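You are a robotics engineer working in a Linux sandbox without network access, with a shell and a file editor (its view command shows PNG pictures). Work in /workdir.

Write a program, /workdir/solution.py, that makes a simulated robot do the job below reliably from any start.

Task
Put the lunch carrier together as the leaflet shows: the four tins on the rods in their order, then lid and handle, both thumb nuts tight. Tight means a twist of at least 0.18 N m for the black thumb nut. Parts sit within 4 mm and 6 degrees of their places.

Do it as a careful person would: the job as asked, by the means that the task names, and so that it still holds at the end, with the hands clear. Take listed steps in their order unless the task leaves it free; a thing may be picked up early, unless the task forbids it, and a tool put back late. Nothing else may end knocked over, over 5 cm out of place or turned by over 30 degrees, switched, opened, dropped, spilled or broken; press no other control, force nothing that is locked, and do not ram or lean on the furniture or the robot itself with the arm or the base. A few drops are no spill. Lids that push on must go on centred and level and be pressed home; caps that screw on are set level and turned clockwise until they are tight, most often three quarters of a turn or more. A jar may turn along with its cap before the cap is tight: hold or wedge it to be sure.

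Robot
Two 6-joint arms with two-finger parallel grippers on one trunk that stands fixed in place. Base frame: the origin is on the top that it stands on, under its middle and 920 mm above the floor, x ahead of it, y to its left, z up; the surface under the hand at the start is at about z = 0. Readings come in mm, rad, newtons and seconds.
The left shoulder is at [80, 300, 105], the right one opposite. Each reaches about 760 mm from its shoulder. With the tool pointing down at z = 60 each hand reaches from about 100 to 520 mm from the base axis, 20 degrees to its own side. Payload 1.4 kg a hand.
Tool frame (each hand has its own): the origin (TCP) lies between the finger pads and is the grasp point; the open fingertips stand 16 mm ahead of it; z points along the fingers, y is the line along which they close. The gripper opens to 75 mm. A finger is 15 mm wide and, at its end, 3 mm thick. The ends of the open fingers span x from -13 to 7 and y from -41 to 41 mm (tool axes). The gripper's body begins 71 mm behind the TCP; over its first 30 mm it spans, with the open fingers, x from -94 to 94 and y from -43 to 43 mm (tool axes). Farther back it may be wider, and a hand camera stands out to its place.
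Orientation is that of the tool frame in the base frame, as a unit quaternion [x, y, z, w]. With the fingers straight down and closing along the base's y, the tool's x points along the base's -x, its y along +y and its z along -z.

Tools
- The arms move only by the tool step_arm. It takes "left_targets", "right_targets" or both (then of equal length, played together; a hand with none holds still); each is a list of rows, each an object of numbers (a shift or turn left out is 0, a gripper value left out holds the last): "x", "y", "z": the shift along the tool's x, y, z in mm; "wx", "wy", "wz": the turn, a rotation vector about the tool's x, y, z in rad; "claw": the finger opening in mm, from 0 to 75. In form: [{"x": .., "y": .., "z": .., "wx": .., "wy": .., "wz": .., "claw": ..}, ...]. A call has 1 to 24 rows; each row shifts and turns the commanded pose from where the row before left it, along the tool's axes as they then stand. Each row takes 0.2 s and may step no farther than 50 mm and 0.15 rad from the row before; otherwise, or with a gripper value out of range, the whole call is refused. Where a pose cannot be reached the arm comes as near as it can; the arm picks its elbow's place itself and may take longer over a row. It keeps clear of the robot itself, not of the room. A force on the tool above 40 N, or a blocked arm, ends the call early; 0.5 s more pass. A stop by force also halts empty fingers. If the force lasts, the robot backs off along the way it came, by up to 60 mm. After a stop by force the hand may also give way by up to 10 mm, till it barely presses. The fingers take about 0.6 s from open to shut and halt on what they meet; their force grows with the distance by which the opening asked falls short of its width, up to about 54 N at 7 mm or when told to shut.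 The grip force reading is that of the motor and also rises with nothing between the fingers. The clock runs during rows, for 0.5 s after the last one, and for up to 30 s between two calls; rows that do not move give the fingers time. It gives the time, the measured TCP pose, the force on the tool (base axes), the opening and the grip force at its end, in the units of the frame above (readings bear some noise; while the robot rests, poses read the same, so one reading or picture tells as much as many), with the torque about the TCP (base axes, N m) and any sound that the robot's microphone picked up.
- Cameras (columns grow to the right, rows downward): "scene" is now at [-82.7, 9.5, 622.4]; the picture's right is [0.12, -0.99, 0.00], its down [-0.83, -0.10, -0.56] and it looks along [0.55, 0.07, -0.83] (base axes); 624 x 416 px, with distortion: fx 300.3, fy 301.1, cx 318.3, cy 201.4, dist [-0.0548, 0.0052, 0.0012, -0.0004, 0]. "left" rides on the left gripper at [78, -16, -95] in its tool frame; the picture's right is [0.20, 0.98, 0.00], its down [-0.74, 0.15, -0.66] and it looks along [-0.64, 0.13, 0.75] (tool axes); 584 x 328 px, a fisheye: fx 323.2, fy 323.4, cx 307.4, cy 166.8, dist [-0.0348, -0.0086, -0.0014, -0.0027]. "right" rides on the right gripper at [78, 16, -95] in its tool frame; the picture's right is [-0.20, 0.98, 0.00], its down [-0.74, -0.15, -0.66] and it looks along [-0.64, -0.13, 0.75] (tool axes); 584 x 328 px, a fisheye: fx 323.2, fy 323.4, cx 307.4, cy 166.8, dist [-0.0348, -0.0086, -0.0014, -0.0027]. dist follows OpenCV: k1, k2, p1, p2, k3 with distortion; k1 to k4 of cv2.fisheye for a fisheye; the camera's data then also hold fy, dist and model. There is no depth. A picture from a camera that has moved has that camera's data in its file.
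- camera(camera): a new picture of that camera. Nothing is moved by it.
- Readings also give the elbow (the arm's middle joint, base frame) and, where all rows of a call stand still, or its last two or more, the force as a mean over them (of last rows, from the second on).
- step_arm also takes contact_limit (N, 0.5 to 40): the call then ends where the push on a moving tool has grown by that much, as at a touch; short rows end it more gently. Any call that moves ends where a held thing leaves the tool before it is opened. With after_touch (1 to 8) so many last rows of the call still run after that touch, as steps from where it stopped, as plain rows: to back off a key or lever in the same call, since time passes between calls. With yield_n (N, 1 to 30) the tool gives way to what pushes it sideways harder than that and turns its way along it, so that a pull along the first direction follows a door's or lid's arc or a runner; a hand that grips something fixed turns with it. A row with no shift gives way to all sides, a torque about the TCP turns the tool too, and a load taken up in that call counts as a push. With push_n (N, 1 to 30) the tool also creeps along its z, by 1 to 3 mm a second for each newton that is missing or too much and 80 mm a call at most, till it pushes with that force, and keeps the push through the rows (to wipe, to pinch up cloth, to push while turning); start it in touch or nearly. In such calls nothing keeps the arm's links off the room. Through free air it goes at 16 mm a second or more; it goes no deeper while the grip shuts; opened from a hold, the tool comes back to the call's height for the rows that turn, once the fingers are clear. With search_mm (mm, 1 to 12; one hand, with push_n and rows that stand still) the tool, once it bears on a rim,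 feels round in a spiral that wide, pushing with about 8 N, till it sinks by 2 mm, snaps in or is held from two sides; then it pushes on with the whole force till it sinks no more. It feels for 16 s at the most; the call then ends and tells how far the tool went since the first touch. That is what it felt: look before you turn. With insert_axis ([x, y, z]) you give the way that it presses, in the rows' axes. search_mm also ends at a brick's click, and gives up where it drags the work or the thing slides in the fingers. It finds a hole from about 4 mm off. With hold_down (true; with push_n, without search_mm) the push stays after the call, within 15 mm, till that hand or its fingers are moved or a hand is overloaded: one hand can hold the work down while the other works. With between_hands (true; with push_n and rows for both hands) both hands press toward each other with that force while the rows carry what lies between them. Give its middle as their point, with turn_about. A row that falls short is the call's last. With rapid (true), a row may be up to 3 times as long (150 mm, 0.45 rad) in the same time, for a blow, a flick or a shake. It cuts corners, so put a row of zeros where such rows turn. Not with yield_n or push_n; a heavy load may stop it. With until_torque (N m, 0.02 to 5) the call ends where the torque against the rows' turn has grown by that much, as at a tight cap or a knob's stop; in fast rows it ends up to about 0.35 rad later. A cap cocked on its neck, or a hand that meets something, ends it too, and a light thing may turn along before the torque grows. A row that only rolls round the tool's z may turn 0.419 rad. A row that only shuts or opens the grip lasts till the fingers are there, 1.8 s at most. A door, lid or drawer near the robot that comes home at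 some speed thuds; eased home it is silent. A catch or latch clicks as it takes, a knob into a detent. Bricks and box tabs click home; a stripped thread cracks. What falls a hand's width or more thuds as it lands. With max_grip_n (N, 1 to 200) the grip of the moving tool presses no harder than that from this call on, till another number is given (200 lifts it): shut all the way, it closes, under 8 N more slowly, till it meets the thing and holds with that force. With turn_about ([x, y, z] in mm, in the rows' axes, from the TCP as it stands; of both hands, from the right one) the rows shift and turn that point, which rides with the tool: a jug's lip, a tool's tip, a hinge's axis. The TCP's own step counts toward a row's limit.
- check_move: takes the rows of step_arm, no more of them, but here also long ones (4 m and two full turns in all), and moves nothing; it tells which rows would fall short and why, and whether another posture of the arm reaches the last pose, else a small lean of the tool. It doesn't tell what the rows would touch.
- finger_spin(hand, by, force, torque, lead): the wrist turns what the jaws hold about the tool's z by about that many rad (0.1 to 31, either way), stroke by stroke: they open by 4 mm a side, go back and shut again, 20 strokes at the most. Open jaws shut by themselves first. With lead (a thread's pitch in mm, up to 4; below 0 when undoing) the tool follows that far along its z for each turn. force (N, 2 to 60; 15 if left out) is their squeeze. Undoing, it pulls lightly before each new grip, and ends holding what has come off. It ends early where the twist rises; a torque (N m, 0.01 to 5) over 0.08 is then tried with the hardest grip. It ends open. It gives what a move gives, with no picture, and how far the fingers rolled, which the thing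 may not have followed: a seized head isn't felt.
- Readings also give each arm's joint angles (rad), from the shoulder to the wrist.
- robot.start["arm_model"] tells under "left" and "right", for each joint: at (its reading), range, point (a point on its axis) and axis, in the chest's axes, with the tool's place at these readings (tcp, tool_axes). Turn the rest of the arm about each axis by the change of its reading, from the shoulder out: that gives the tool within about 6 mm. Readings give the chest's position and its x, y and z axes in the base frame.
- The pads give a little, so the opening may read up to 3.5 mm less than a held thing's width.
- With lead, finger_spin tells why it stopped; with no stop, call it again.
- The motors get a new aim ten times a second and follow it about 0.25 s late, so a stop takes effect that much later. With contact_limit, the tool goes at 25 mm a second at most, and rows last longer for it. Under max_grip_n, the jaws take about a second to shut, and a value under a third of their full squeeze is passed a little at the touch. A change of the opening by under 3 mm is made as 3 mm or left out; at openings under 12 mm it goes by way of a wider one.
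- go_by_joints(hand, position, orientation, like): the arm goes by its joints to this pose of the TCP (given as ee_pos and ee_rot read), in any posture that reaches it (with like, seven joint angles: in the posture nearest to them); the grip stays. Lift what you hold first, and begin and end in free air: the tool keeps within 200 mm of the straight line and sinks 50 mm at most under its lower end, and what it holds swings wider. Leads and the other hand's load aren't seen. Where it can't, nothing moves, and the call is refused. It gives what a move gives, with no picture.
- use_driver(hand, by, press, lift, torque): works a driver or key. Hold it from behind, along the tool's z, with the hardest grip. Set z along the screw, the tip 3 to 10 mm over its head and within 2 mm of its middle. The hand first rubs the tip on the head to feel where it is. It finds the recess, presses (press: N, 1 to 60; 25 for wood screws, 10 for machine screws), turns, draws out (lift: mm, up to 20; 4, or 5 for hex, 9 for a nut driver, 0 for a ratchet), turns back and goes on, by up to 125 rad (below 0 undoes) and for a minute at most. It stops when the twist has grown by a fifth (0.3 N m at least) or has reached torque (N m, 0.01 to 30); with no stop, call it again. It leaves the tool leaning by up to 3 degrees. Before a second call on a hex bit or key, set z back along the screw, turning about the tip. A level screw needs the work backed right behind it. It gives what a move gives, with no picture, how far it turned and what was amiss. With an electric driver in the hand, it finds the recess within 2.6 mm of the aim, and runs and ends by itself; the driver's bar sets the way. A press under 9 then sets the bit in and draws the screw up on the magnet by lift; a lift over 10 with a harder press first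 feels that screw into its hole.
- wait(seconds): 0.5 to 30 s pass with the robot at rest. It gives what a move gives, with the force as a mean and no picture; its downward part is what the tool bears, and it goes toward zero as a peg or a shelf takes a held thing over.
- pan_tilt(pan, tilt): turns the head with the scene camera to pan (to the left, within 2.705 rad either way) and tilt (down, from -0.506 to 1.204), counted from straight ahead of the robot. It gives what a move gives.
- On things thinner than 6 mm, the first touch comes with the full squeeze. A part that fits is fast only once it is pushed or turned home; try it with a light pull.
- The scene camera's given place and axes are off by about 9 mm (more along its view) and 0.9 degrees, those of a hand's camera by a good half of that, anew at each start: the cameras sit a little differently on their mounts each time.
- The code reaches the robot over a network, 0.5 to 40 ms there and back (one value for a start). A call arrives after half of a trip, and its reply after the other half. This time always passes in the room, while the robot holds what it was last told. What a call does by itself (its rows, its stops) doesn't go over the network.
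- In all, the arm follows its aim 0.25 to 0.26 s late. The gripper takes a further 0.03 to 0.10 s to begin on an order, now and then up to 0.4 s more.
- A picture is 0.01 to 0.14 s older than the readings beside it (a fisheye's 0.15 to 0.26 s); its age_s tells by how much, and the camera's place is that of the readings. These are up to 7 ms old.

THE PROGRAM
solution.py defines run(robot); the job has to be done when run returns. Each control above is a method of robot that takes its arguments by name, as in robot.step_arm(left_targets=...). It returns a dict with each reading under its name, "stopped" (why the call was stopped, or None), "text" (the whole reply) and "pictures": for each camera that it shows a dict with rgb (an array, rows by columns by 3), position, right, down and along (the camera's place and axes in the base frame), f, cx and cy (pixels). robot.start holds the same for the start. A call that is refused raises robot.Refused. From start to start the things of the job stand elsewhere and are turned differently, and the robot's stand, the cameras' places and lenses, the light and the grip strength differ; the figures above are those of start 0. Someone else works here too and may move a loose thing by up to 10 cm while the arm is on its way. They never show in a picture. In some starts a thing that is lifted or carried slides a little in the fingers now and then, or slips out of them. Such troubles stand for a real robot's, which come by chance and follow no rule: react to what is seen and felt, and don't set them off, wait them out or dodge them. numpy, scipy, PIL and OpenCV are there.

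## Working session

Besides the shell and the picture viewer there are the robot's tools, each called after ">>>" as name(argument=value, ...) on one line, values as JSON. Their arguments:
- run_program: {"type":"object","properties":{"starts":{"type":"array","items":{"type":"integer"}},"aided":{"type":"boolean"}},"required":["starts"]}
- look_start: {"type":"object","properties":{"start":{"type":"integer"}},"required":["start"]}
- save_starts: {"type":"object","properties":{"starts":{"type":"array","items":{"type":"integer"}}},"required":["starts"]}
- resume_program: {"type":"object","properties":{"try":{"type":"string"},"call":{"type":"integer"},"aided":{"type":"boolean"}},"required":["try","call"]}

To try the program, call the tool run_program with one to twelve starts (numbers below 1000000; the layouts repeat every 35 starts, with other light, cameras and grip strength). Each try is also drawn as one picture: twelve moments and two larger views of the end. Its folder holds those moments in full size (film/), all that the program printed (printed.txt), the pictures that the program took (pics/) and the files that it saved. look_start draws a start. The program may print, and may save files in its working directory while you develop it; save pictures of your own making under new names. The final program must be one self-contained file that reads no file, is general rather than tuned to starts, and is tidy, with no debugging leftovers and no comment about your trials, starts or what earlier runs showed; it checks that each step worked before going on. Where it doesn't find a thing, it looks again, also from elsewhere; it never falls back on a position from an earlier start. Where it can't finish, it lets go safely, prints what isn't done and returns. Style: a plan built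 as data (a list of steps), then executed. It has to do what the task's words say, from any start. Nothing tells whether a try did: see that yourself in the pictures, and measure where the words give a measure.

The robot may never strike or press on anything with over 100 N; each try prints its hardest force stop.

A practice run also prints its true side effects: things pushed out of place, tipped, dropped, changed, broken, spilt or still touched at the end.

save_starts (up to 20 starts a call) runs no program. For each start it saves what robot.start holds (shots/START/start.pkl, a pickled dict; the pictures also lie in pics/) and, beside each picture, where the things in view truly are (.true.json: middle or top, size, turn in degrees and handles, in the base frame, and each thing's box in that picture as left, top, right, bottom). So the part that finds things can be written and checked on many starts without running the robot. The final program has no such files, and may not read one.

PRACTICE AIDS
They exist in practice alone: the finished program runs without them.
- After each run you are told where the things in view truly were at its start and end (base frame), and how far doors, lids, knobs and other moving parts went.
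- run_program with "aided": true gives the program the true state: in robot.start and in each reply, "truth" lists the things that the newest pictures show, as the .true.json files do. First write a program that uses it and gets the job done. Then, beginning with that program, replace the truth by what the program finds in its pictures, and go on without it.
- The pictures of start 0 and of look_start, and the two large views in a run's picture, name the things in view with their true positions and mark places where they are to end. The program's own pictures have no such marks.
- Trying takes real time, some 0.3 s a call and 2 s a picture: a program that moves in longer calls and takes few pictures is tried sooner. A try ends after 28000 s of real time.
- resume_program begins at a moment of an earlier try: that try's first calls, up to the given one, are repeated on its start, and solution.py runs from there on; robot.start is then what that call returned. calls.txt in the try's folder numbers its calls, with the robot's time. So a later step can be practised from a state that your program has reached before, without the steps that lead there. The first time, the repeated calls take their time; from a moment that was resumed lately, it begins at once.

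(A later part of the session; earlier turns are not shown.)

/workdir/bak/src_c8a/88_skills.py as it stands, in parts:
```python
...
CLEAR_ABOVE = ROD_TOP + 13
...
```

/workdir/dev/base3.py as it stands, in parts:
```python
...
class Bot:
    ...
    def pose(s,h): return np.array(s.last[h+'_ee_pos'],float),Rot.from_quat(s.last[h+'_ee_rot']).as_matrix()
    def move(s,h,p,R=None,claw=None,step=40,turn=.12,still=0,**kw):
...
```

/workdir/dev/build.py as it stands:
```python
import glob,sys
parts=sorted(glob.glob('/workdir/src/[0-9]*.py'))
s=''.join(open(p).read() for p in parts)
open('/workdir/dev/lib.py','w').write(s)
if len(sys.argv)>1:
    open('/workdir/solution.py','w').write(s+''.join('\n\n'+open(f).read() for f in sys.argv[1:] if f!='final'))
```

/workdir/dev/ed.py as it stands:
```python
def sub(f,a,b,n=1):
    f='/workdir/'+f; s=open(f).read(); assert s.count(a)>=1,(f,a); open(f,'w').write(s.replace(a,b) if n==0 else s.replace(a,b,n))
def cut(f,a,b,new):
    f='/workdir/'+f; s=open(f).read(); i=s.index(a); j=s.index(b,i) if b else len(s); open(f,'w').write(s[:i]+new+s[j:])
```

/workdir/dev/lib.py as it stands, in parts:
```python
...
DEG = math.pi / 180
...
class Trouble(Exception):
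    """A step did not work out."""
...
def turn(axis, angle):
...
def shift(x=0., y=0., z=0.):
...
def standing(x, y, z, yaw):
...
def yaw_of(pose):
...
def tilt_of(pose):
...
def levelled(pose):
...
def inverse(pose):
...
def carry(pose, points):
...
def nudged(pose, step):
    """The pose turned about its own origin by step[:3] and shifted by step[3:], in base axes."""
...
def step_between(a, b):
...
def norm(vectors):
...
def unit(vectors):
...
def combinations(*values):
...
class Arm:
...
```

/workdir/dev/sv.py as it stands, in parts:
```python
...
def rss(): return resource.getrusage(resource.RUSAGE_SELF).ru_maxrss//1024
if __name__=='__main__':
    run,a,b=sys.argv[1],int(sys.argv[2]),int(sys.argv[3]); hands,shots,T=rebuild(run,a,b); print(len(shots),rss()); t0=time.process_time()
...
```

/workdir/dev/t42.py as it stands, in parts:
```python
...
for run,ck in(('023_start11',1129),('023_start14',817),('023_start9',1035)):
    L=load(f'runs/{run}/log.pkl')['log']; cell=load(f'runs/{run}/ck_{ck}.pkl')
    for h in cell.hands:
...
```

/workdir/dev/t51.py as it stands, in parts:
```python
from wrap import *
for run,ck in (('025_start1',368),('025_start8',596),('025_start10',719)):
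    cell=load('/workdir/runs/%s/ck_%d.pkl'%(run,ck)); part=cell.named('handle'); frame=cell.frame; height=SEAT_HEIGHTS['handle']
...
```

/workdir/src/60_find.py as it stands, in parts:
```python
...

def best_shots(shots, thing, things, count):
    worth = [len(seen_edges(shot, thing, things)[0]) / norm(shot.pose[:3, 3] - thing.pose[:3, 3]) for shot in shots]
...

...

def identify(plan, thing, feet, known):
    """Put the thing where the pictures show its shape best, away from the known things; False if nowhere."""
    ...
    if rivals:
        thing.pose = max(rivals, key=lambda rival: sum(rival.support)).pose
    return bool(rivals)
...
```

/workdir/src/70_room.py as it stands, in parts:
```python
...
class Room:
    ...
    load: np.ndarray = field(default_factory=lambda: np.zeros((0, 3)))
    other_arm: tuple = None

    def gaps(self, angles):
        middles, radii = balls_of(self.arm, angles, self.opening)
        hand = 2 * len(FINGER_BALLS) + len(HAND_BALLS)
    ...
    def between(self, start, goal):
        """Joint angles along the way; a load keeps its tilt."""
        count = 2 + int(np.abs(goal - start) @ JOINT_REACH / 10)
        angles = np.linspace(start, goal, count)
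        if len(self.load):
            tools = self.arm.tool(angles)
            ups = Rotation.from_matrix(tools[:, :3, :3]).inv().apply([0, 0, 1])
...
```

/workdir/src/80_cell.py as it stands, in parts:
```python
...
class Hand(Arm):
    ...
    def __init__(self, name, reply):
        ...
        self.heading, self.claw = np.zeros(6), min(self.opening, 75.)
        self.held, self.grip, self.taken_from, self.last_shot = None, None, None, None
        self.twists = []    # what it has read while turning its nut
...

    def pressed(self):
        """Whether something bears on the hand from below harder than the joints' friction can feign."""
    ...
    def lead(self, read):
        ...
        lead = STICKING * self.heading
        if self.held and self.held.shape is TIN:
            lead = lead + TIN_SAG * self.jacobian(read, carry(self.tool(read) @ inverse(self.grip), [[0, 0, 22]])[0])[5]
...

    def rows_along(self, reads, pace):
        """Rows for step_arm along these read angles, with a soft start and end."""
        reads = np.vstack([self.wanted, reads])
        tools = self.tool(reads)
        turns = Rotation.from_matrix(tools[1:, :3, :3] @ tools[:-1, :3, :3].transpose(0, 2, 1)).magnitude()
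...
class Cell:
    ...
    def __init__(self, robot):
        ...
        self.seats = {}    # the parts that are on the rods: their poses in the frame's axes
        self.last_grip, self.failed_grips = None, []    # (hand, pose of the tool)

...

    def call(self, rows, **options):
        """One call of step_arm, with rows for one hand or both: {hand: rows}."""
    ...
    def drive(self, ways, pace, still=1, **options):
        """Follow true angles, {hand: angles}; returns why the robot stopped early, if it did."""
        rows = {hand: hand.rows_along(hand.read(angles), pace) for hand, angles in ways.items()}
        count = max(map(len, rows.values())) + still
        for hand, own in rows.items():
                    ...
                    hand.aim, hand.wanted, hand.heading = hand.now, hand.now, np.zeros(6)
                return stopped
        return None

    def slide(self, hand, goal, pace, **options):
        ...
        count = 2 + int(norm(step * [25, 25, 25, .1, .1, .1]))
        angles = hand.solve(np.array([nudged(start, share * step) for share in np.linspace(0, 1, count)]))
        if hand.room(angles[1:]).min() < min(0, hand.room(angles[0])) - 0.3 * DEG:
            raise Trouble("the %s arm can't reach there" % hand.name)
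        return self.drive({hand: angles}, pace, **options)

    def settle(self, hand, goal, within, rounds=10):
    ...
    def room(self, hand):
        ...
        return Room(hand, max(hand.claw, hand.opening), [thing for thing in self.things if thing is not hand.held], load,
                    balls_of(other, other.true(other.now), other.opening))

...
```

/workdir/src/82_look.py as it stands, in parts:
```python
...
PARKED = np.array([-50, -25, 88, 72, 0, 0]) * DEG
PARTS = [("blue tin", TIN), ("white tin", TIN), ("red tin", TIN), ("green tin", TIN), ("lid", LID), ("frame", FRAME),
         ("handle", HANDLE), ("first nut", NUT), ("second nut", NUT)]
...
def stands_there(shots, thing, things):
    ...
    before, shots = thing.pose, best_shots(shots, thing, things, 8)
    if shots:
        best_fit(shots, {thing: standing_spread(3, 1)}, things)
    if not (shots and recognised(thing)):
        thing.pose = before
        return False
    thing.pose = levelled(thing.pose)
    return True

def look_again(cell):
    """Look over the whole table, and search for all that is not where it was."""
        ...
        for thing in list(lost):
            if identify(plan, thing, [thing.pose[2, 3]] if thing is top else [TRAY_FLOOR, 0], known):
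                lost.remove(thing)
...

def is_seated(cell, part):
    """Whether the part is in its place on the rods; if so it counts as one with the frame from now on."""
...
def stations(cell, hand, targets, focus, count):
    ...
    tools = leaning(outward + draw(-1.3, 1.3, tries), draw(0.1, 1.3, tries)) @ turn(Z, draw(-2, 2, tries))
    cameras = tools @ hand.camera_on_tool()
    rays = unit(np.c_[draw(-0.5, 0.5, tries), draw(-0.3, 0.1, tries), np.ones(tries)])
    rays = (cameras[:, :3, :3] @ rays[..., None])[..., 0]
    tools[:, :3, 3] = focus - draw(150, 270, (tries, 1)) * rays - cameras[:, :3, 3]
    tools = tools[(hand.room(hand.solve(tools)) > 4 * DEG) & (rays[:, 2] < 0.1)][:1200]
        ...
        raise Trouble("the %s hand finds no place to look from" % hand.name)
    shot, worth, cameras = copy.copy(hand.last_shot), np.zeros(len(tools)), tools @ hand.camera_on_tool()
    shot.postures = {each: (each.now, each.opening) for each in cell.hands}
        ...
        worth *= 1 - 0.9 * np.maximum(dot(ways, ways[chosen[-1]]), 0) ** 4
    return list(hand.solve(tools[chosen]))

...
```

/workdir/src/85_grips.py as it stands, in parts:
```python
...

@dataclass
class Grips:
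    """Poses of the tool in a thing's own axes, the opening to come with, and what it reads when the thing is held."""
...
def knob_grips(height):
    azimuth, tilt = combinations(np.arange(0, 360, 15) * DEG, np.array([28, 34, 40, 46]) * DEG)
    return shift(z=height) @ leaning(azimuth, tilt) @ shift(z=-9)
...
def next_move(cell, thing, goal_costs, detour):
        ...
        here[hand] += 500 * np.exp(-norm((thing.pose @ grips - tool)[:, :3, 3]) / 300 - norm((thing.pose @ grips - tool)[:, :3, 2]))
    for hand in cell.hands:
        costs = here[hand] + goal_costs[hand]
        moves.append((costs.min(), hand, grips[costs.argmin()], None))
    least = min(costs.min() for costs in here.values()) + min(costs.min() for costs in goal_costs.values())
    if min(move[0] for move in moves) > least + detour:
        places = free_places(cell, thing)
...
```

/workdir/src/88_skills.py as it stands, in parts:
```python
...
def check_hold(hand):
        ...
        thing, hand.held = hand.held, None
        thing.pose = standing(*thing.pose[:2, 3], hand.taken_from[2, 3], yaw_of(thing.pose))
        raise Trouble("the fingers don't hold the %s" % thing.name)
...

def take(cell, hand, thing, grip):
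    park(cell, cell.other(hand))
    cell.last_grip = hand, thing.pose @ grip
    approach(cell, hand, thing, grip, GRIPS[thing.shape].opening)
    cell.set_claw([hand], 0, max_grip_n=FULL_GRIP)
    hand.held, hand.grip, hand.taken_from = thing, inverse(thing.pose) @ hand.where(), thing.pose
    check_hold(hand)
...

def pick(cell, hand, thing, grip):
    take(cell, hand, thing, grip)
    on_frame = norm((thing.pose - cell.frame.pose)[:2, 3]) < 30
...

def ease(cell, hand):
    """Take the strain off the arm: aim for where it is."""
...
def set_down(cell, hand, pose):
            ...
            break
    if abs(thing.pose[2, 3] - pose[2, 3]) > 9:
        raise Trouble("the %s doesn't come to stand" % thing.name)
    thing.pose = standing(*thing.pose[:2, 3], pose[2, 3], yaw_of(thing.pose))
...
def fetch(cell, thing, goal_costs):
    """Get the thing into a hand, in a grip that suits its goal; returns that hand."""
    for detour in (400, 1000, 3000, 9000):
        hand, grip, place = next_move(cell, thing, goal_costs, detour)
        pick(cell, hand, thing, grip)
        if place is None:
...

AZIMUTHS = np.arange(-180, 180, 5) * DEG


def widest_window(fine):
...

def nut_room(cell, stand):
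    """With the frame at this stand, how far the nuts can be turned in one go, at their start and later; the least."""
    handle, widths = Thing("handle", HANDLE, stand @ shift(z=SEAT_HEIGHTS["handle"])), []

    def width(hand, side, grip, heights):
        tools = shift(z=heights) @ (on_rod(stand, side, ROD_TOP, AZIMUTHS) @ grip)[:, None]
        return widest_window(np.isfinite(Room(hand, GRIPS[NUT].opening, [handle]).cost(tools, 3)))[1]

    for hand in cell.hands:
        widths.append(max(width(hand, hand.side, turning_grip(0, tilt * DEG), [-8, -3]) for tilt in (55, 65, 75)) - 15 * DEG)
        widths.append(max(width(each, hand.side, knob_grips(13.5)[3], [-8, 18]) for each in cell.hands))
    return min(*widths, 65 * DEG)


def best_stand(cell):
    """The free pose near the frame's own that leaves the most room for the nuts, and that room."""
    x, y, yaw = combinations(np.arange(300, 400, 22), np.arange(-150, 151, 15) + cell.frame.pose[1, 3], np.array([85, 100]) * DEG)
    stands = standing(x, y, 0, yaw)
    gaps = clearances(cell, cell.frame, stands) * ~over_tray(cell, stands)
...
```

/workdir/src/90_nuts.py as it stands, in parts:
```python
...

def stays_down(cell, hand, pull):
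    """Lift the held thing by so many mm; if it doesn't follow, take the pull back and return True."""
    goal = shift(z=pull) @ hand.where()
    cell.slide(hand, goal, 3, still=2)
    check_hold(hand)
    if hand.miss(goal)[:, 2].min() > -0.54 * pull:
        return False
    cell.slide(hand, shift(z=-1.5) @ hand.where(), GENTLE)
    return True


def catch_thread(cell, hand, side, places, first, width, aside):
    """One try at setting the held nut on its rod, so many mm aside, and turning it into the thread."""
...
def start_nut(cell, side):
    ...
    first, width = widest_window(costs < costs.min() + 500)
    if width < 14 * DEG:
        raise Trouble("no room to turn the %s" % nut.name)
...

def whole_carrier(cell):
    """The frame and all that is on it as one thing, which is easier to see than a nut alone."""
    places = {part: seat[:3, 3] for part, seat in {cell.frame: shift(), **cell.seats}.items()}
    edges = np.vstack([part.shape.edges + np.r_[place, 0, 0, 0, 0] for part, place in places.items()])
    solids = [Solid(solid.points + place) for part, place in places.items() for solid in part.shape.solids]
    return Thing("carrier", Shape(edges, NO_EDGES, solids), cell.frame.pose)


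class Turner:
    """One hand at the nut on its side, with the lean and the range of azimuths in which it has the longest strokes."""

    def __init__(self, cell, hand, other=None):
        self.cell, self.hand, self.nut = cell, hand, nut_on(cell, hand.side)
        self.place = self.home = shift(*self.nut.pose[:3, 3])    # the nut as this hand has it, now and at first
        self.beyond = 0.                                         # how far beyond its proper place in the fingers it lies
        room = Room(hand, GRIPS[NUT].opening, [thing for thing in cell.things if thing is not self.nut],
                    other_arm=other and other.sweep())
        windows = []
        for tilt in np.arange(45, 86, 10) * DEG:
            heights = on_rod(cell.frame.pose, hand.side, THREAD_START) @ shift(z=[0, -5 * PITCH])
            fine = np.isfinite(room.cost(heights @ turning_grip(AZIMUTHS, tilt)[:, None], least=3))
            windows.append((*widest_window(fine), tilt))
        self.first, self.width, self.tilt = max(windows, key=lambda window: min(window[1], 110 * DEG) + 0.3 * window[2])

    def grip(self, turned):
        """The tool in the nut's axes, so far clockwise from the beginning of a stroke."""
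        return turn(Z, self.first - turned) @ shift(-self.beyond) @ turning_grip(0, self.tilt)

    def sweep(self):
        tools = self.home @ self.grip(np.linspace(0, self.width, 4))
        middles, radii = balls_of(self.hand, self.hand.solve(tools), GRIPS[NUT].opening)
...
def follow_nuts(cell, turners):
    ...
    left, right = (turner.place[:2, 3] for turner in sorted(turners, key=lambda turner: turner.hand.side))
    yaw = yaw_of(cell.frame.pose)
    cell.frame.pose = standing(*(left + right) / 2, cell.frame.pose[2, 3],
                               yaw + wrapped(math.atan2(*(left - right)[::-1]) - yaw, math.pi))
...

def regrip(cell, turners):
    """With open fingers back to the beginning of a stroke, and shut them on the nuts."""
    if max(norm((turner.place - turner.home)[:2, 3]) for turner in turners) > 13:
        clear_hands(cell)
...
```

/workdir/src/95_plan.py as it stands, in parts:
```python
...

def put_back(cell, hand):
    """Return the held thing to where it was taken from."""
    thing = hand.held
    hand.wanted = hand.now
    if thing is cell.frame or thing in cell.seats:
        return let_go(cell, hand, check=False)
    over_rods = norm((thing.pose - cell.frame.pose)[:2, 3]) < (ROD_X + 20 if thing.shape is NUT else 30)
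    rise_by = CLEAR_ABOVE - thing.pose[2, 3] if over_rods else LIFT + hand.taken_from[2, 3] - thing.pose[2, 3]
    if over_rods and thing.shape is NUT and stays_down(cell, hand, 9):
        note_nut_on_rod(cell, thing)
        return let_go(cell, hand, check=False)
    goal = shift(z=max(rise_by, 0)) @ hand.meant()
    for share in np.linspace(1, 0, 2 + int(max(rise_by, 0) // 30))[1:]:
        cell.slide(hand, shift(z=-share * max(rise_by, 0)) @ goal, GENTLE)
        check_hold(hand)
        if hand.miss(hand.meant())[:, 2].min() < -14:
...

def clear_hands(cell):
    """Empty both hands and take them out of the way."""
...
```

```bash
cd /workdir && export OMP_NUM_THREADS=1 && PYTHONPATH=dev python3 - <<'E'
from ed import *
# loads may tilt unless they are tins
sub('src/70_room.py','''    other_arm: tuple = None

''','''    other_arm: tuple = None
    spills: bool = False

''')
sub('src/70_room.py','''"""Joint angles along the way; a load keeps its tilt."""''','''"""Joint angles along the way; a load that can spill keeps its tilt."""''')
sub('src/70_room.py','        if len(self.load):\n','        if self.spills:\n',0)
sub('src/80_cell.py','''balls_of(other, other.true(other.now), other.opening))''','''balls_of(other, other.true(other.now), other.opening), hand.holds(TIN))''')
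sub('src/80_cell.py','''        if self.held and self.held.shape is TIN:''','''        if self.holds(TIN):''')
sub('src/80_cell.py','''    def pressed(self):''','''    def holds(self, shape):
        return self.held is not None and self.held.shape is shape

    def pressed(self):''')
# moves are cut short at the edge of the reach
sub('src/80_cell.py','''        """Follow true angles, {hand: angles}; returns why the robot stopped early, if it did."""
        rows = {hand: hand.rows_along(hand.read(angles), pace) for hand, angles in ways.items()}
''','''        """Follow true angles, {hand: angles}, as far as the arms reach; returns why they stopped early, if they did."""
        parts = {hand: hand.reachable_part(angles) for hand, angles in ways.items()}
        rows = {hand: hand.rows_along(hand.read(angles), pace) for hand, angles in parts.items()}
''')
sub('src/80_cell.py','''                return stopped
        return None
''','''                return stopped
        return "out of reach" if any(len(parts[hand]) <= len(ways[hand]) for hand in ways) else None
''')
sub('src/80_cell.py','''    def rows_along(self, reads, pace):
        """Rows for step_arm along these read angles, with a soft start and end."""
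        reads = np.vstack([self.wanted, reads])
''','''    def reachable_part(self, angles):
        """The true angles that the arm was last sent to, and from there these, up to the first that is beyond a limit."""
        angles = np.vstack([self.true(self.wanted), angles])
        room = self.room(angles)
        return angles[:np.argmin(np.r_[room >= min(0, room[0]) - 0.3 * DEG, False])]

    def rows_along(self, reads, pace):
        """Rows for step_arm along these read angles, with a soft start and end."""
        reads = np.vstack([self.wanted, reads])
''')
sub('src/80_cell.py','''        angles = hand.solve(np.array([nudged(start, share * step) for share in np.linspace(0, 1, count)]))
        if hand.room(angles[1:]).min() < min(0, hand.room(angles[0])) - 0.3 * DEG:
            raise Trouble("the %s arm can't reach there" % hand.name)
        return self.drive({hand: angles}, pace, **options)
''','''        tools = np.array([nudged(start, share * step) for share in np.linspace(0, 1, count)])
        return self.drive({hand: hand.solve(tools)}, pace, **options)

    def wiggle(self, hand, pose, size):
        """Move the held thing about a pose, in small circles and turns, so that it slips past what it has caught on."""
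        phase = np.linspace(0, 4 * math.pi, 33)
        swing = size * np.sin(phase / 4)
        poses = shift(swing * np.cos(phase), swing * np.sin(phase)) @ pose @ turn(Z, swing * np.sin(1.5 * phase) / 100)
        return self.drive({hand: hand.solve(poses @ hand.grip)}, 2.5, still=2)
''')
sub('src/80_cell.py','self.held, self.grip, self.taken_from, self.last_shot = None, None, None, None','self.held, self.grip, self.last_shot = None, None, None')
sub('src/80_cell.py','''        self.last_grip, self.failed_grips''','''        self.lost = []     # the things that the last look over the table did not find
        self.last_grip, self.failed_grips''')
# leaning things
sub('src/60_find.py','''def best_shots(''','''def leaning_spread(thing, across):
    """The same for a thing that may have fallen onto a rim, or stuck on a rod."""
    return standing_spread(across, 1) + (thing.shape in (TIN, LID, HANDLE)) * np.array([4 * DEG, 4 * DEG, 0, 0, 0, 3])


def at_rest(pose):
    return levelled(pose) if tilt_of(pose) < 2.5 * DEG else pose


def best_shots(''')
sub('src/60_find.py','def identify(plan, thing, feet, known):','def identify(plan, thing, feet, known, may_lean=False):')
sub('src/60_find.py','''            if shots:
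                fit(shots, {rival: standing_spread(3)}, known + [rival], (6, 3))
''','''            if shots and may_lean:
                fit(shots, {rival: leaning_spread(rival, 5)}, known + [rival], (12, 8, 5, 3))
            elif shots:
                fit(shots, {rival: standing_spread(3)}, known + [rival], (6, 3))
''')
sub('src/60_find.py','thing.pose = max(rivals, key=lambda rival: sum(rival.support)).pose','thing.pose = at_rest(max(rivals, key=lambda rival: sum(rival.support)).pose)')
sub('src/82_look.py','best_fit(shots, {thing: standing_spread(3, 1)}, things)','best_fit(shots, {thing: leaning_spread(thing, 3)}, things)')
sub('src/82_look.py','''        return False
    thing.pose = levelled(thing.pose)''','''        return False
    thing.pose = at_rest(thing.pose)''')
sub('src/82_look.py','[TRAY_FLOOR, 0], known):','[TRAY_FLOOR, 0, 10], known, True):')
E
python3 dev/build.py; cat > dev/la.py <<'E'
# replay look_again: la.py run ck first last [thing x y z]
from sv import *
def replay(run,ck,a,b,*move,carrier=False):
    cell=load(f'runs/{run}/ck_{ck}.pkl'); cell.lost=[]; _,shots,T=rebuild(run,a,b,cell.hands)
    if move: t=cell.named(move[0]); t.pose=standing(*move[1:],yaw_of(cell.frame.pose if move[3]>20 else t.pose))
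    lib.survey_shots=lambda c,s:shots; t0=time.time()
    if carrier:
        for d in (0,8,30,70):
            c=whole_carrier(cell); c.pose=shift(d,0)@c.pose; th=[t for t in cell.things if t is not cell.frame and t not in cell.seats]+[c]; S=best_shots(shots,c,th,8); ok=best_fit(S,{c:standing_spread(3,1)},th); print(run,len(cell.seats),d,ok,ps(c.pose),'%.2f'%c.seen)
        return
    try: look_again(cell)
    except Trouble as e: print(e)
    print(run,len(shots),'%.0f s'%(time.time()-t0))
    for t in cell.things:
        if t is cell.frame or t not in cell.seats: print('  ',t.name,ps(t.pose),np.round(t.support,2),'LOST' if t in cell.lost else '')
    print([(k[-5:],t['centre'],t['yaw'],t['tilt']) for k,t in T.items() if t['tilt']])
CASES=[('025_start24',264,281,342,'green tin',478,331,4),('025_start24',264,453,515,'green tin',420,273,4),('025_start3',371,428,489,'lid',352,91,194.5),('025_start3',371,738,799,'lid',352,91,194.5),('025_start1',368,393,456)]
if __name__=='__main__':
    for c in CASES: replay(*c,carrier=len(sys.argv)>1)
E
ls runs/025_start3/*.pkl; python3 dev/la.py
```

```text
runs/025_start3/ck_140.pkl
runs/025_start3/ck_202.pkl
runs/025_start3/ck_260.pkl
runs/025_start3/ck_319.pkl
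runs/025_start3/ck_372.pkl
runs/025_start3/ck_64.pkl
runs/025_start3/ck_985.pkl
runs/025_start3/log.pkl
025_start24 28 23 s
   green tin (412.4 272.6 9.5 yaw 76.00 tilt 6.68) [0.14 0.15] 
   lid (422.0 -248.2 3.4 yaw 98.56 tilt 0.00) [0.81 0.66] 
   frame (427.0 106.6 1.6 yaw 92.19 tilt 0.00) [0.54 0.78] 
   handle (389.9 -85.1 3.1 yaw 5.67 tilt 0.00) [0.72 0.76] 
   first nut (249.3 -85.6 4.1 yaw -0.00 tilt 0.00) [0.82 0.79] 
   second nut (205.2 -148.8 3.9 yaw -0.00 tilt 0.00) [0.84 0.81] 
   tray (335.5 -195.0 -1.1 yaw 95.72 tilt 0.00) [0.91 0.  ] 
   tray (420.5 402.6 -0.6 yaw 91.46 tilt 0.00) [0.79 0.  ] 
[('d tin', [418.0, 275.0, 36.0], -104.0, 7)]
025_start24 28 9 s
   green tin (421.0 261.4 10.2 yaw 70.23 tilt 7.48) [0.74 0.61] 
   lid (422.0 -248.2 3.6 yaw 98.53 tilt 0.00) [0.81 0.68] 
   frame (426.9 106.5 1.6 yaw 92.14 tilt 0.00) [0.54 0.78] 
   handle (390.2 -85.3 3.2 yaw 5.65 tilt 0.00) [0.72 0.76] 
   first nut (249.5 -85.7 4.2 yaw -0.00 tilt 0.00) [0.82 0.8 ] 
   second nut (205.6 -148.5 4.2 yaw 0.00 tilt 0.00) [0.84 0.8 ] 
   tray (335.8 -195.1 -1.0 yaw 95.72 tilt 0.00) [0.91 0.  ] 
   tray (421.3 402.3 -0.8 yaw 91.57 tilt 0.00) [0.88 0.  ] 
[('d tin', [427.0, 264.0, 37.0], -110.0, 8)]Traceback (most recent call last):
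  File "/workdir/dev/la.py", line 19, in <module>
    for c in CASES: replay(*c,carrier=len(sys.argv)>1)
                    ~~~~~~^^^^^^^^^^^^^^^^^^^^^^^^^^^^
  File "/workdir/dev/la.py", line 4, in replay
    cell=load(f'runs/{run}/ck_{ck}.pkl'); cell.lost=[]; _,shots,T=rebuild(run,a,b,cell.hands)
  File "/workdir/dev/wrap.py", line 20, in load
    with open(f,'rb') as h: L=Un(h).load()
         ~~~~^^^^^^^^
FileNotFoundError: [Errno 2] No such file or directory: 'runs/025_start3/ck_371.pkl'
```

```bash
cd /workdir && export OMP_NUM_THREADS=1 && sed -i 's/,371,/,372,/g' dev/la.py && python3 dev/la.py | tail -28; python3 dev/la.py c
```

```text
   tray (421.3 402.3 -0.8 yaw 91.57 tilt 0.00) [0.88 0.  ] 
[('d tin', [427.0, 264.0, 37.0], -110.0, 8)]
025_start3 28 17 s
   lid (351.9 92.6 200.5 yaw 72.13 tilt 5.25) [0.72 0.58] 
   frame (352.9 91.2 0.3 yaw 70.96 tilt 0.00) [0.61 0.7 ] 
   handle (479.2 -118.7 3.0 yaw -1.02 tilt 0.00) [0.82 0.77] 
   first nut (339.9 -103.6 3.7 yaw 0.01 tilt 0.00) [0.83 0.8 ] 
   second nut (288.6 -160.5 4.5 yaw -0.00 tilt 0.00) [0.84 0.79] 
   tray (412.1 -221.8 -0.7 yaw 89.18 tilt 0.00) [0.91 0.  ] 
   tray (375.5 416.4 -0.7 yaw 78.59 tilt 0.00) [0.89 0.  ] 
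[('r lid', [348.0, 97.0, 215.0], -107.0, 5)]
not found: green tin
025_start3 28 30 s
   lid (352.4 93.0 200.4 yaw 72.24 tilt 5.17) [0.75 0.53] 
   frame (352.4 92.9 0.3 yaw 71.87 tilt 0.00) [0.61 0.7 ] 
   handle (479.6 -118.8 3.2 yaw -0.94 tilt 0.00) [0.84 0.78] 
   first nut (339.8 -103.2 4.1 yaw 0.01 tilt 0.00) [0.79 0.57] 
   second nut (289.0 -160.5 3.9 yaw 0.00 tilt 0.00) [0.86 0.79] 
   tray (412.8 -222.0 -1.1 yaw 89.11 tilt 0.00) [0.92 0.  ] 
   tray (375.5 415.9 -0.2 yaw 78.41 tilt 0.00) [0.9 0. ] 
[('r lid', [348.0, 97.0, 215.0], -107.0, 5)]
025_start1 28 6 s
   frame (369.0 204.2 2.5 yaw 95.07 tilt 0.00) [0.26 0.5 ] 
   handle (442.1 30.3 3.2 yaw 0.29 tilt 0.00) [0.75 0.76] 
   first nut (300.6 40.3 4.3 yaw -0.00 tilt 0.00) [0.81 0.77] 
   second nut (251.5 -18.0 4.1 yaw -0.00 tilt 0.00) [0.82 0.74] 
   tray (376.5 -75.8 -0.2 yaw 90.60 tilt 0.00) [0.86 0.  ] 
   tray (443.1 533.6 -0.7 yaw 106.11 tilt 0.00) [0.88 0.  ] 
025_start24 3 0 True (426.1 106.2 2.0 yaw 91.98 tilt 0.00) 0.56
025_start24 3 8 True (426.3 106.2 2.0 yaw 91.98 tilt 0.00) 0.56
025_start24 3 30 True (426.8 106.3 1.8 yaw 91.95 tilt 0.00) 0.53
025_start24 3 70 False (497.3 108.1 1.2 yaw 93.46 tilt 0.00) 0.12
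025_start24 3 0 True (426.4 106.2 2.0 yaw 91.99 tilt 0.00) 0.56
025_start24 3 8 True (426.5 106.2 2.0 yaw 91.99 tilt 0.00) 0.56
025_start24 3 30 True (427.0 106.4 1.5 yaw 91.93 tilt 0.00) 0.54
025_start24 3 70 False (495.5 107.0 2.5 yaw 92.86 tilt 0.00) 0.12
025_start3 4 0 True (352.3 91.1 2.3 yaw 71.00 tilt 0.00) 0.53
025_start3 4 8 True (352.6 90.8 1.8 yaw 71.03 tilt 0.00) 0.54
025_start3 4 30 False (364.0 95.2 8.6 yaw 68.83 tilt 0.00) 0.25
025_start3 4 70 False (425.5 91.7 0.4 yaw 71.05 tilt 0.00) 0.10
025_start3 4 0 True (351.8 90.6 2.5 yaw 70.82 tilt 0.00) 0.51
025_start3 4 8 True (351.9 90.7 2.4 yaw 70.83 tilt 0.00) 0.51
025_start3 4 30 True (353.6 91.8 5.4 yaw 71.00 tilt 0.00) 0.39
025_start3 4 70 False (422.6 91.8 0.1 yaw 71.59 tilt 0.00) 0.09
025_start1 5 0 True (368.3 204.3 1.3 yaw 95.02 tilt 0.00) 0.60
025_start1 5 8 True (368.4 204.3 1.3 yaw 95.02 tilt 0.00) 0.60
025_start1 5 30 True (369.1 204.1 0.2 yaw 94.77 tilt 0.00) 0.54
025_start1 5 70 False (436.7 203.2 2.2 yaw 95.13 tilt 0.00) 0.08Traceback (most recent call last):
  File "/workdir/dev/la.py", line 19, in <module>
    for c in CASES: replay(*c,carrier=len(sys.argv)>1)
                    ~~~~~~^^^^^^^^^^^^^^^^^^^^^^^^^^^^
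  File "/workdir/dev/la.py", line 16, in replay
    print([(k[-5:],t['centre'],t['yaw'],t['tilt']) for k,t in T.items() if t['tilt']])
                                                                           ~^^^^^^^^
KeyError: 'tilt'
```

```bash
cd /workdir && export OMP_NUM_THREADS=1 && PYTHONPATH=dev python3 - <<'E'
from ed import *
cut('src/90_nuts.py','def whole_carrier(cell):','class Turner:','')
cut('src/82_look.py','def look_again(cell):','def is_seated(','''def whole_carrier(cell):
    """The frame and all that is on it as one thing, which is easier to see than any of its parts."""
    parts = [(part.shape, seat[:3, 3]) for part, seat in {cell.frame: shift(), **cell.seats}.items()]
    body = np.vstack([shape.body + np.r_[place, 0, 0, 0, 0] for shape, place in parts])
    ends = np.vstack([shape.ends + np.r_[place, 0, 0, 0, 0] for shape, place in parts])
    solids = [Solid(solid.points + place) for shape, place in parts for solid in shape.solids]
    return Thing("carrier", Shape(body, ends, solids), cell.frame.pose)


def look_again(cell):
    """Look over the whole table, and search for all that is not where it was."""
    for attempt in range(3):
        shots, carrier = survey_shots(cell, 0.05 * attempt), whole_carrier(cell)
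        things = [carrier] + [thing for thing in cell.things if thing is not cell.frame and thing not in cell.seats]
        known = [thing for thing in things if stands_there(shots, thing, things)]
        plan = GroundPlan(shots, WORK_AREA)
        for thing in things:
            feet = [0] if thing is carrier or thing.shape is TRAY else [TRAY_FLOOR, 0, 10]
            if thing not in known and identify(plan, thing, feet, known, may_lean=True):
                known.append(thing)
        cell.stand_frame(carrier.pose[:3, 3], yaw_of(carrier.pose))
        cell.lost = [thing for thing in things
                     if thing not in known and thing.shape is not TRAY and not has_slid_down(cell, shots, thing)]
        if not cell.lost:
            return
    if carrier in cell.lost:
        raise Trouble("the carrier is not to be seen")


''')
sub('src/80_cell.py','''    def call(self, rows''','''    def stand_frame(self, place, yaw):
        """The frame has been seen at this place and yaw; its two ends look alike."""
        before = yaw_of(self.frame.pose)
        self.frame.pose = standing(*place, before + wrapped(yaw - before, math.pi))
        self.follow_frame()

    def call(self, rows''')
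cut('src/90_nuts.py','''    yaw = yaw_of(cell.frame.pose)
''','\n\ndef regrip','''    cell.stand_frame([*(left + right) / 2, cell.frame.pose[2, 3]], math.atan2(*(left - right)[::-1]))
''')
sub('src/88_skills.py','''returns that hand."""
''','''returns that hand."""
    if thing in cell.lost:
        raise Trouble("the %s is not to be seen" % thing.name)
''')
sub('dev/la.py',"if t['tilt']","if t.get('tilt')")
sub('dev/la.py',"'%.2f'%c.seen","'%.2f'%c.seen,np.round(c.support,2)")
sub('dev/la.py',"    if carrier:","    if carrier==2: cell.frame.pose=shift(60,50)@cell.frame.pose@turn(Z,0.5); cell.follow_frame()\n    if carrier==1:")
sub('dev/la.py',"carrier=len(sys.argv)>1","carrier=int(sys.argv[1]) if len(sys.argv)>1 else 0")
E
python3 dev/build.py; python3 dev/la.py 1; python3 dev/la.py 2 | grep "frame\|^0\|not"
```

```text
025_start24 3 0 True (426.1 106.2 2.0 yaw 91.98 tilt 0.00) 0.56 [0.61 0.51]
025_start24 3 8 True (426.3 106.2 2.0 yaw 91.98 tilt 0.00) 0.56 [0.61 0.51]
025_start24 3 30 True (426.7 106.3 1.8 yaw 91.94 tilt 0.00) 0.53 [0.6  0.47]
025_start24 3 70 False (496.4 108.3 3.0 yaw 95.38 tilt 0.00) 0.12 [0.12 0.12]
025_start24 3 0 True (426.4 106.2 2.0 yaw 91.99 tilt 0.00) 0.56 [0.61 0.5 ]
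025_start24 3 8 True (426.5 106.2 2.0 yaw 91.99 tilt 0.00) 0.56 [0.61 0.5 ]
025_start24 3 30 True (427.0 106.4 1.5 yaw 91.93 tilt 0.00) 0.54 [0.6  0.47]
025_start24 3 70 False (495.5 107.0 2.5 yaw 92.86 tilt 0.00) 0.12 [0.12 0.12]
025_start3 4 0 True (352.3 91.1 2.3 yaw 71.00 tilt 0.00) 0.53 [0.57 0.47]
025_start3 4 8 True (352.6 90.8 1.8 yaw 71.03 tilt 0.00) 0.54 [0.61 0.44]
025_start3 4 30 False (364.0 95.2 8.6 yaw 68.83 tilt 0.00) 0.25 [0.3  0.18]
025_start3 4 70 False (425.5 91.7 0.4 yaw 71.05 tilt 0.00) 0.10 [0.09 0.1 ]
025_start3 4 0 True (351.8 90.6 2.5 yaw 70.82 tilt 0.00) 0.51 [0.55 0.45]
025_start3 4 8 True (351.9 90.7 2.4 yaw 70.83 tilt 0.00) 0.51 [0.55 0.45]
025_start3 4 30 True (353.6 91.8 5.4 yaw 71.00 tilt 0.00) 0.39 [0.42 0.35]
025_start3 4 70 False (422.8 92.1 0.1 yaw 71.61 tilt 0.00) 0.09 [0.09 0.1 ]
025_start1 5 0 True (368.3 204.3 1.3 yaw 95.02 tilt 0.00) 0.60 [0.62 0.56]
025_start1 5 8 True (368.4 204.3 1.3 yaw 95.02 tilt 0.00) 0.60 [0.62 0.56]
025_start1 5 30 True (369.4 204.3 0.0 yaw 94.74 tilt 0.00) 0.51 [0.54 0.47]
025_start1 5 70 False (436.6 202.3 2.5 yaw 95.23 tilt 0.00) 0.09 [0.07 0.11]
025_start24 28 39 s
   frame (426.1 106.1 1.9 yaw 91.99 tilt 0.00) [0.54 0.78] 
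025_start24 28 26 s
   frame (426.3 106.2 1.7 yaw 92.01 tilt 0.00) [0.54 0.78] 
the carrier is not to be seen
025_start3 28 74 s
   frame (413.2 141.3 0.3 yaw 99.32 tilt 0.00) [0.61 0.7 ] 
the carrier is not to be seen
025_start3 28 72 s
   frame (413.2 141.3 0.3 yaw 99.32 tilt 0.00) [0.61 0.7 ] 
025_start1 28 30 s
   frame (368.3 204.3 1.1 yaw 95.03 tilt 0.00) [0.26 0.5 ] 
```

```bash
cd /workdir && export OMP_NUM_THREADS=1 && PYTHONPATH=dev python3 - <<'E'
from ed import *
sub('src/80_cell.py','''        self.lost = []     # the things that the last look over the table did not find
''','')
sub('src/88_skills.py','''    if thing in cell.lost:
        raise Trouble("the %s is not to be seen" % thing.name)
''','')
cut('src/82_look.py','        cell.lost = [','\n\ndef is_seated','''        lost = [thing.name for thing in things
                if thing not in known and thing.shape is not TRAY and not has_slid_down(cell, shots, thing)]
        if not lost:
            return
        print("Not seen:", ", ".join(lost))
''')
# stations farther off where none is near
cut('src/82_look.py','    tools[:, :3, 3] = focus - draw(150','    shot, worth, cameras','''    for nearest, farthest in ((150, 270), (270, 350), (350, 450)):
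        tools[:, :3, 3] += focus - draw(nearest, farthest, (tries, 1)) * rays - (tools @ hand.camera_on_tool())[:, :3, 3]
        free = tools[(hand.room(hand.solve(tools)) > 4 * DEG) & (rays[:, 2] < 0.1)][:1200]
        free = free[np.isfinite(cell.room(hand).cost(free[:, None], least=24))][:100]
        if len(free) >= count:
            break
    else:
        raise Trouble("the %s hand finds no place to look from" % hand.name)
''')
sub('src/82_look.py','''    cameras = tools @ hand.camera_on_tool()
    rays = unit(np.c_[draw(-0.5, 0.5, tries), draw(-0.3, 0.1, tries), np.ones(tries)])
    rays = (cameras[:, :3, :3] @ rays[..., None])[..., 0]
''','''    rays = unit(np.c_[draw(-0.5, 0.5, tries), draw(-0.3, 0.1, tries), np.ones(tries)])
    rays = ((tools @ hand.camera_on_tool())[:, :3, :3] @ rays[..., None])[..., 0]
''')
sub('src/82_look.py','np.zeros(len(tools)), tools @ hand.camera_on_tool()','np.zeros(len(free)), free @ hand.camera_on_tool()')
sub('src/82_look.py','hand.solve(tools[chosen])','hand.solve(free[chosen])')
# holding
sub('src/88_skills.py','hand.taken_from[2, 3], yaw_of','TRAY_FLOOR, yaw_of')
sub('src/88_skills.py','hand.held, hand.grip, hand.taken_from = thing, inverse(thing.pose) @ hand.where(), thing.pose','hand.held, hand.grip = thing, inverse(thing.pose) @ hand.where()')
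cut('src/88_skills.py','def pick(cell','def ease(','''def lift(cell, hand):
    """Raise the held thing straight up, clear of the rods or of the table; returns whether it came along."""
    thing, start = hand.held, hand.meant()
    over_rods = norm((thing.pose - cell.frame.pose)[:2, 3]) < (ROD_X + 8 if thing.shape is NUT else 30)
    height = max((CLEAR_ABOVE if over_rods else LIFT + TRAY_FLOOR) - thing.pose[2, 3], 1)
    for up in np.linspace(0, height, 2 + int(height // 55))[1:]:
        cell.slide(hand, shift(z=up) @ start, GENTLE if over_rods else 8)
        check_hold(hand)
        if hand.miss(hand.meant())[:, 2].min() < -16:
            return False
    hand.learn(0.7)
    return True


''')
sub('src/88_skills.py','''        pick(cell, hand, thing, grip)
''','''        take(cell, hand, thing, grip)
        if not lift(cell, hand):
            raise Trouble("the %s doesn't come up" % thing.name)
''')
sub('src/88_skills.py','''            break
    if abs(thing.pose[2, 3] - pose[2, 3]) > 9:''','''            break
    if pose[2, 3] > TRAY_FLOOR:
        cell.wiggle(hand, shift(z=-depth) @ pose, 2.5)
        check_hold(hand)
    if abs(thing.pose[2, 3] - pose[2, 3]) > 9:''')
cut('src/95_plan.py','def put_back(','def clear_hands','''def put_back(cell, hand):
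    """Leave the held thing where it is if something holds it there, or else at a free place nearby."""
    thing, hand.wanted = hand.held, hand.now
    if thing.shape is NUT and thing.pose[2, 3] > NUT_SEAT - 5 and stays_down(cell, hand, 9):
        note_nut_on_rod(cell, thing)
    if thing is cell.frame or thing in cell.seats or not lift(cell, hand):
        return let_go(cell, hand, check=False)
    places = free_places(cell, thing)
    costs = grip_cost(cell, hand, thing, places, hand.grip[None])[:, 0] + 2 * norm((places - thing.pose)[:, :2, 3])
    if not np.isfinite(costs).any():
        raise Trouble("no place to put the %s down" % thing.name)
    put_aside(cell, hand, places[costs.argmin()])


''')
cut('src/90_nuts.py','def stays_down(','def catch_thread','''def stays_down(cell, hand, pull):
    """Lift the held thing by so many mm; if it doesn't follow, take the pull back and return True."""
    start = hand.where()
    cell.slide(hand, shift(z=pull) @ start, 3, still=2)
    check_hold(hand)
    if (hand.where() - start)[2, 3] > 0.46 * (hand.meant() - start)[2, 3] or (hand.meant() - start)[2, 3] < pull / 2:
        return False
    cell.slide(hand, shift(z=-1.5) @ hand.where(), GENTLE)
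    return True


''')
E
grep -n "taken_from\|pick(" src/*; sed -n '/^def catch_thread/,/^def start_nut/p' src/90_nuts.py
```

```text
def catch_thread(cell, hand, side, places, first, width, aside):
    """One try at setting the held nut on its rod, so many mm aside, and turning it into the thread."""
    def at(gap, azimuth=first):
        return shift(*aside) @ on_rod(cell.frame.pose, side, ROD_TOP, azimuth) @ shift(z=gap) @ hand.grip

    cell.settle(hand, at(7), 1.2)
    gauge(cell, hand, places)
    cell.settle(hand, at(3.5), 0.8, rounds=12)
    cell.slide(hand, at(-5), 3)
    cell.drive({hand: hand.solve(at(np.linspace(-5, -6.5, 12), first - np.linspace(0, width, 12)))}, 13, still=2)
    check_hold(hand)
    if stays_down(cell, hand, 8) or stays_down(cell, hand, 9):
        return True
    cell.drive({hand: hand.solve(at(12, first - np.linspace(width, 0, 12)))}, LADEN)
    return False


def start_nut(cell, side):
```

```bash
cd /workdir && export OMP_NUM_THREADS=1 && PYTHONPATH=dev python3 - <<'E'
from ed import *
sub('src/88_skills.py','''def lift(cell, hand):''','''def over_rods(cell, thing):
    """Whether the thing's holes are about in line with the rods."""
    holes = carry(inverse(cell.frame.pose) @ thing.pose, thing.shape.holes)
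    return np.hypot(np.abs(holes[:, 0]) - ROD_X, holes[:, 1]).max() < 25


def lift(cell, hand):''')
cut('src/88_skills.py','    over_rods = norm(','    for up in','''    threaded = over_rods(cell, thing)
    height = max((CLEAR_ABOVE if threaded else LIFT + TRAY_FLOOR) - thing.pose[2, 3], 1)
''')
sub('src/88_skills.py','GENTLE if over_rods else 8','GENTLE if threaded else 8')
sub('src/88_skills.py','if pose[2, 3] > TRAY_FLOOR:','if over_rods(cell, thing):')
sub('src/95_plan.py','thing.pose[2, 3] > NUT_SEAT - 5 and','over_rods(cell, thing) and')
sub('src/90_nuts.py','''    cell.slide(hand, at(-5), 3)
''','''    cell.slide(hand, at(-5), 3)
    if hand.miss(at(-5))[0, 2] > 2.3:
        cell.wiggle(hand, at(-6) @ inverse(hand.grip), 3)
''')
sub('src/90_nuts.py','''    for hand in cell.hands:
        costs = grip_cost(cell, hand, nut, place[None], grips, 18).reshape(24, -1)
        by_width = np.maximum.accumulate([np.roll(costs, k, 0) for k in range(4)]).min(1)[1:]
        goal_costs[hand] = np.tile(np.minimum(by_width, by_width[0] + 900).mean(0), 24)
''','''    for hand in cell.hands:
        costs = grip_cost(cell, hand, nut, place @ turn(Z, AZIMUTHS), grips[:len(KNOB_TILTS)], 18)
        by_width = np.maximum.accumulate([np.roll(costs, k, 0) for k in range(10)]).min(1)[[3, 4, 5, 9]]
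        goal_costs[hand] = np.resize(np.minimum(by_width, by_width[0] + 1200).mean(0), len(grips))
''')
sub('src/90_nuts.py','if width < 14 * DEG:','if width < 9 * DEG:')
sub('src/85_grips.py','np.arange(0, 360, 15) * DEG, np.array([28, 34, 40, 46]) * DEG)','np.arange(0, 360, 15) * DEG, KNOB_TILTS)')
sub('src/85_grips.py','@dataclass\nclass Grips','KNOB_TILTS = np.array([28, 34, 40, 46]) * DEG\n\n\n@dataclass\nclass Grips')
cut('src/88_skills.py','def nut_room(','def best_stand','''def nut_room(cell, stand):
    """With the frame at this stand, a measure of how far the nuts can be turned in one go, at their start and later."""
    handle, widths = Thing("handle", HANDLE, stand @ shift(z=SEAT_HEIGHTS["handle"])), []

    def width(hand, side, grip, heights):
        tools = shift(z=heights) @ (on_rod(stand, side, ROD_TOP, AZIMUTHS) @ grip)[:, None]
        bent = np.nan_to_num(hand.solve(tools[:, 0])[:, 2]) > STRETCHED
        return widest_window(bent & np.isfinite(Room(hand, GRIPS[NUT].opening, [handle]).cost(tools, 3)))[1]

    for hand in cell.hands:
        widths.append(max(width(hand, hand.side, turning_grip(0, tilt * DEG), [-8, -3]) for tilt in (55, 65, 75)) - 15 * DEG)
        widths.append(2 * max(width(each, hand.side, knob_grips(13.5)[3], [-8, 18]) for each in cell.hands))
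    return min(*widths, 65 * DEG)


''')
sub('src/88_skills.py','AZIMUTHS = np.arange(-180, 180, 5) * DEG\n','AZIMUTHS = np.arange(-180, 180, 5) * DEG\nSTRETCHED = 56 * DEG    # with the elbow straighter than this, the joints stick too much for fine work\n')
sub('src/88_skills.py','''    x, y, yaw = combinations(np.arange(300, 400, 22), np.arange(-150, 151, 15) + cell.frame.pose[1, 3], np.array([85, 100]) * DEG)
''','''    x, y, yaw = combinations(np.arange(300, 411, 22), np.arange(-150, 151, 15) + cell.frame.pose[1, 3],
                             np.array([80, 90, 100]) * DEG)
''')
E
python3 dev/build.py; cat > dev/t52.py <<'E'
from dry import *
for s in range(35):
    cell,N=world(s); cell.frame=N['frame']; t=time.time()
    for h in cell.hands: h.claw=h.opening=20; snap(cell,h)
    st,r=best_stand(cell); print(s,cell.frame.pose[:2,3].round(),round(yaw_of(cell.frame.pose)/DEG%180),'R',round(nut_room(cell,cell.frame.pose)/DEG),'->',st[:2,3].round(),round(yaw_of(st)/DEG),round(r/DEG),'gap',clearances(cell,cell.frame,st[None]).round(),round(time.time()-t))
E
python3 dev/t52.py
cat > dev/t53.py <<'E'
from wrap import *
import glob,re
out=[]
for d in sorted(glob.glob('/workdir/runs/025*')):
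    L=[e for e in load(d+'/log.pkl')['log'] if e[1]=='step_arm']; cell=load(sorted(glob.glob(d+'/ck_*'))[0])
    for a,b in zip(L,L[1:]):
        for h in cell.hands:
            if b[4][h.name][4] and not a[4][h.name][4]:
                s=step_between(h.tool(h.true(b[4][h.name][1])),h.tool(h.true(h.reading(b[3])))); out.append((round(s[5]-140*norm(s[:2]),1),round(s[5],1),b[4][h.name][4],d[-4:],b[0]))
print(sorted(out)[:12])
E
python3 dev/t53.py
```

```text
0 [407. 195.] 31 R -10 -> [388. 165.] 100 60 gap [32.] 4
1 [359. 202.] 95 R 30 -> [410. 232.] 90 50 gap [25.] 1
2 [397.  87.] 90 R 65 -> [388.  87.] 80 65 gap [40.] 5
3 [400.  87.] 29 R 0 -> [410.  87.] 80 65 gap [40.] 4
4 [422. 159.] 177 R -20 -> [410. 144.] 90 65 gap [40.] 2
5 [355.  94.] 174 R -10 -> [344.  94.] 90 65 gap [40.] 4
6 [420.  72.] 163 R -10 -> [410.  87.] 80 65 gap [40.] 5
7 [406. 222.] 40 R 0 -> [388. 177.] 90 60 gap [37.] 4
8 [358. 242.] 141 R -10 -> [410. 242.] 90 50 gap [38.] 3
9 [395. 152.] 70 R 45 -> [410. 137.] 100 65 gap [38.] 2
10 [345. 215.] 85 R 30 -> [410. 245.] 90 50 gap [37.] 4
11 [396.  92.] 88 R 65 -> [388.  92.] 100 65 gap [36.] 2
12 [347. 106.] 11 R -10 -> [344. 106.] 100 65 gap [39.] 3
13 [412. 109.] 174 R -10 -> [410. 109.] 90 65 gap [40.] 4
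14 [354.  83.] 86 R 65 -> [344.  83.] 80 65 gap [40.] 4
15 [346. 119.] 8 R -10 -> [344. 119.] 100 65 gap [40.] 5
16 [403.  74.] 97 R 65 -> [410.  74.] 80 65 gap [40.] 4
17 [413. 123.] 171 R -10 -> [410. 138.] 100 65 gap [40.] 2
18 [295.  42.] 90 R 65 -> [300.  42.] 80 65 gap [40.] 4
19 [288. 254.] 0 R -20 -> [388. 239.] 90 50 gap [40.] 4
20 [285. 223.] 166 R -20 -> [410. 238.] 90 50 gap [40.] 2
21 [437. 118.] 176 R -15 -> [410. 118.] 90 65 gap [40.] 6
22 [375. 124.] 179 R -10 -> [366. 139.] 100 65 gap [18.] 1
23 [438.  47.] 101 R 65 -> [410.  47.] 80 65 gap [40.] 5
24 [432. 107.] 92 R 65 -> [410. 107.] 100 65 gap [38.] 2
25 [415. 161.] 21 R -10 -> [410. 146.] 90 65 gap [40.] 6
26 [343.  71.] 104 R 65 -> [344.  71.] 80 65 gap [40.] 5
27 [336.  95.] 8 R -10 -> [344. 110.] 100 65 gap [40.] 3
28 [401. 122.] 167 R -10 -> [410. 107.] 90 65 gap [40.] 2
29 [352. 190.] 100 R 50 -> [388. 160.] 100 65 gap [24.] 3
30 [385.  96.] 90 R 65 -> [388.  96.] 80 65 gap [40.] 6
31 [406. 149.] 89 R 65 -> [410. 149.] 90 65 gap [40.] 5
32 [378.  61.] 164 R -10 -> [388.  61.] 80 65 gap [40.] 5
33 [391. 105.] 153 R -10 -> [388. 105.] 100 65 gap [39.] 4
34 [354. 215.] 90 R 30 -> [388. 170.] 90 60 gap [22.] 3
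[(np.float64(-7.7), np.float64(-5.4), 'handle', 'rt55', 929), (np.float64(-7.1), np.float64(-4.7), 'handle', 'art1', 378), (np.float64(-7.0), np.float64(-4.1), 'handle', 'rt10', 729), (np.float64(-6.7), np.float64(-4.3), 'handle', 'rt55', 904), (np.float64(-6.5), np.float64(-4.6), 'handle', 'rt33', 695), (np.float64(-6.3), np.float64(-4.5), 'handle', 'art8', 721), (np.float64(-6.1), np.float64(-3.2), 'lid', 'art3', 383), (np.float64(-5.8), np.float64(-3.7), 'lid', 'art1', 306), (np.float64(-5.7), np.float64(-3.9), 'handle', 'rt10', 818), (np.float64(-5.7), np.float64(-3.4), 'lid', 'rt27', 535), (np.float64(-5.6), np.float64(-4.2), 'handle', 'rt10', 842), (np.float64(-5.5), np.float64(-3.9), 'lid', 'rt55', 747)]
```

```bash
cd /workdir && nproc && cat > solution.py <<'E'
import sys; sys.path.insert(0,'/workdir/dev')
from nutexp import *
def body3(R,cell):
    w=Cell.wiggle
    def wig(c,h,p,s):
        tru(R,'before',('lid','handle'),c.other(h).name); state(R,h,'before'); r=w(c,h,p,s); state(R,h,'after'); tru(R,'after',('lid','handle'),'scene'); return r
    Cell.wiggle=wig
    for step in lib.PLAN[6:8]: carry_out(cell,*step); R.ck(step[0])
def run(robot): main(robot,body3,('025_start3',372))
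E
cp dev/lib.py bak/lib_026.py; grep -n "" runs/025_start3/calls.txt | sed -n 370,375p
```

```text
2
370:370 828.4 s camera
371:371 830.6 s step_arm
372:372 830.6 s camera
373:373 838.0 s step_arm
374:374 843.3 s step_arm
375:375 844.3 s step_arm
```

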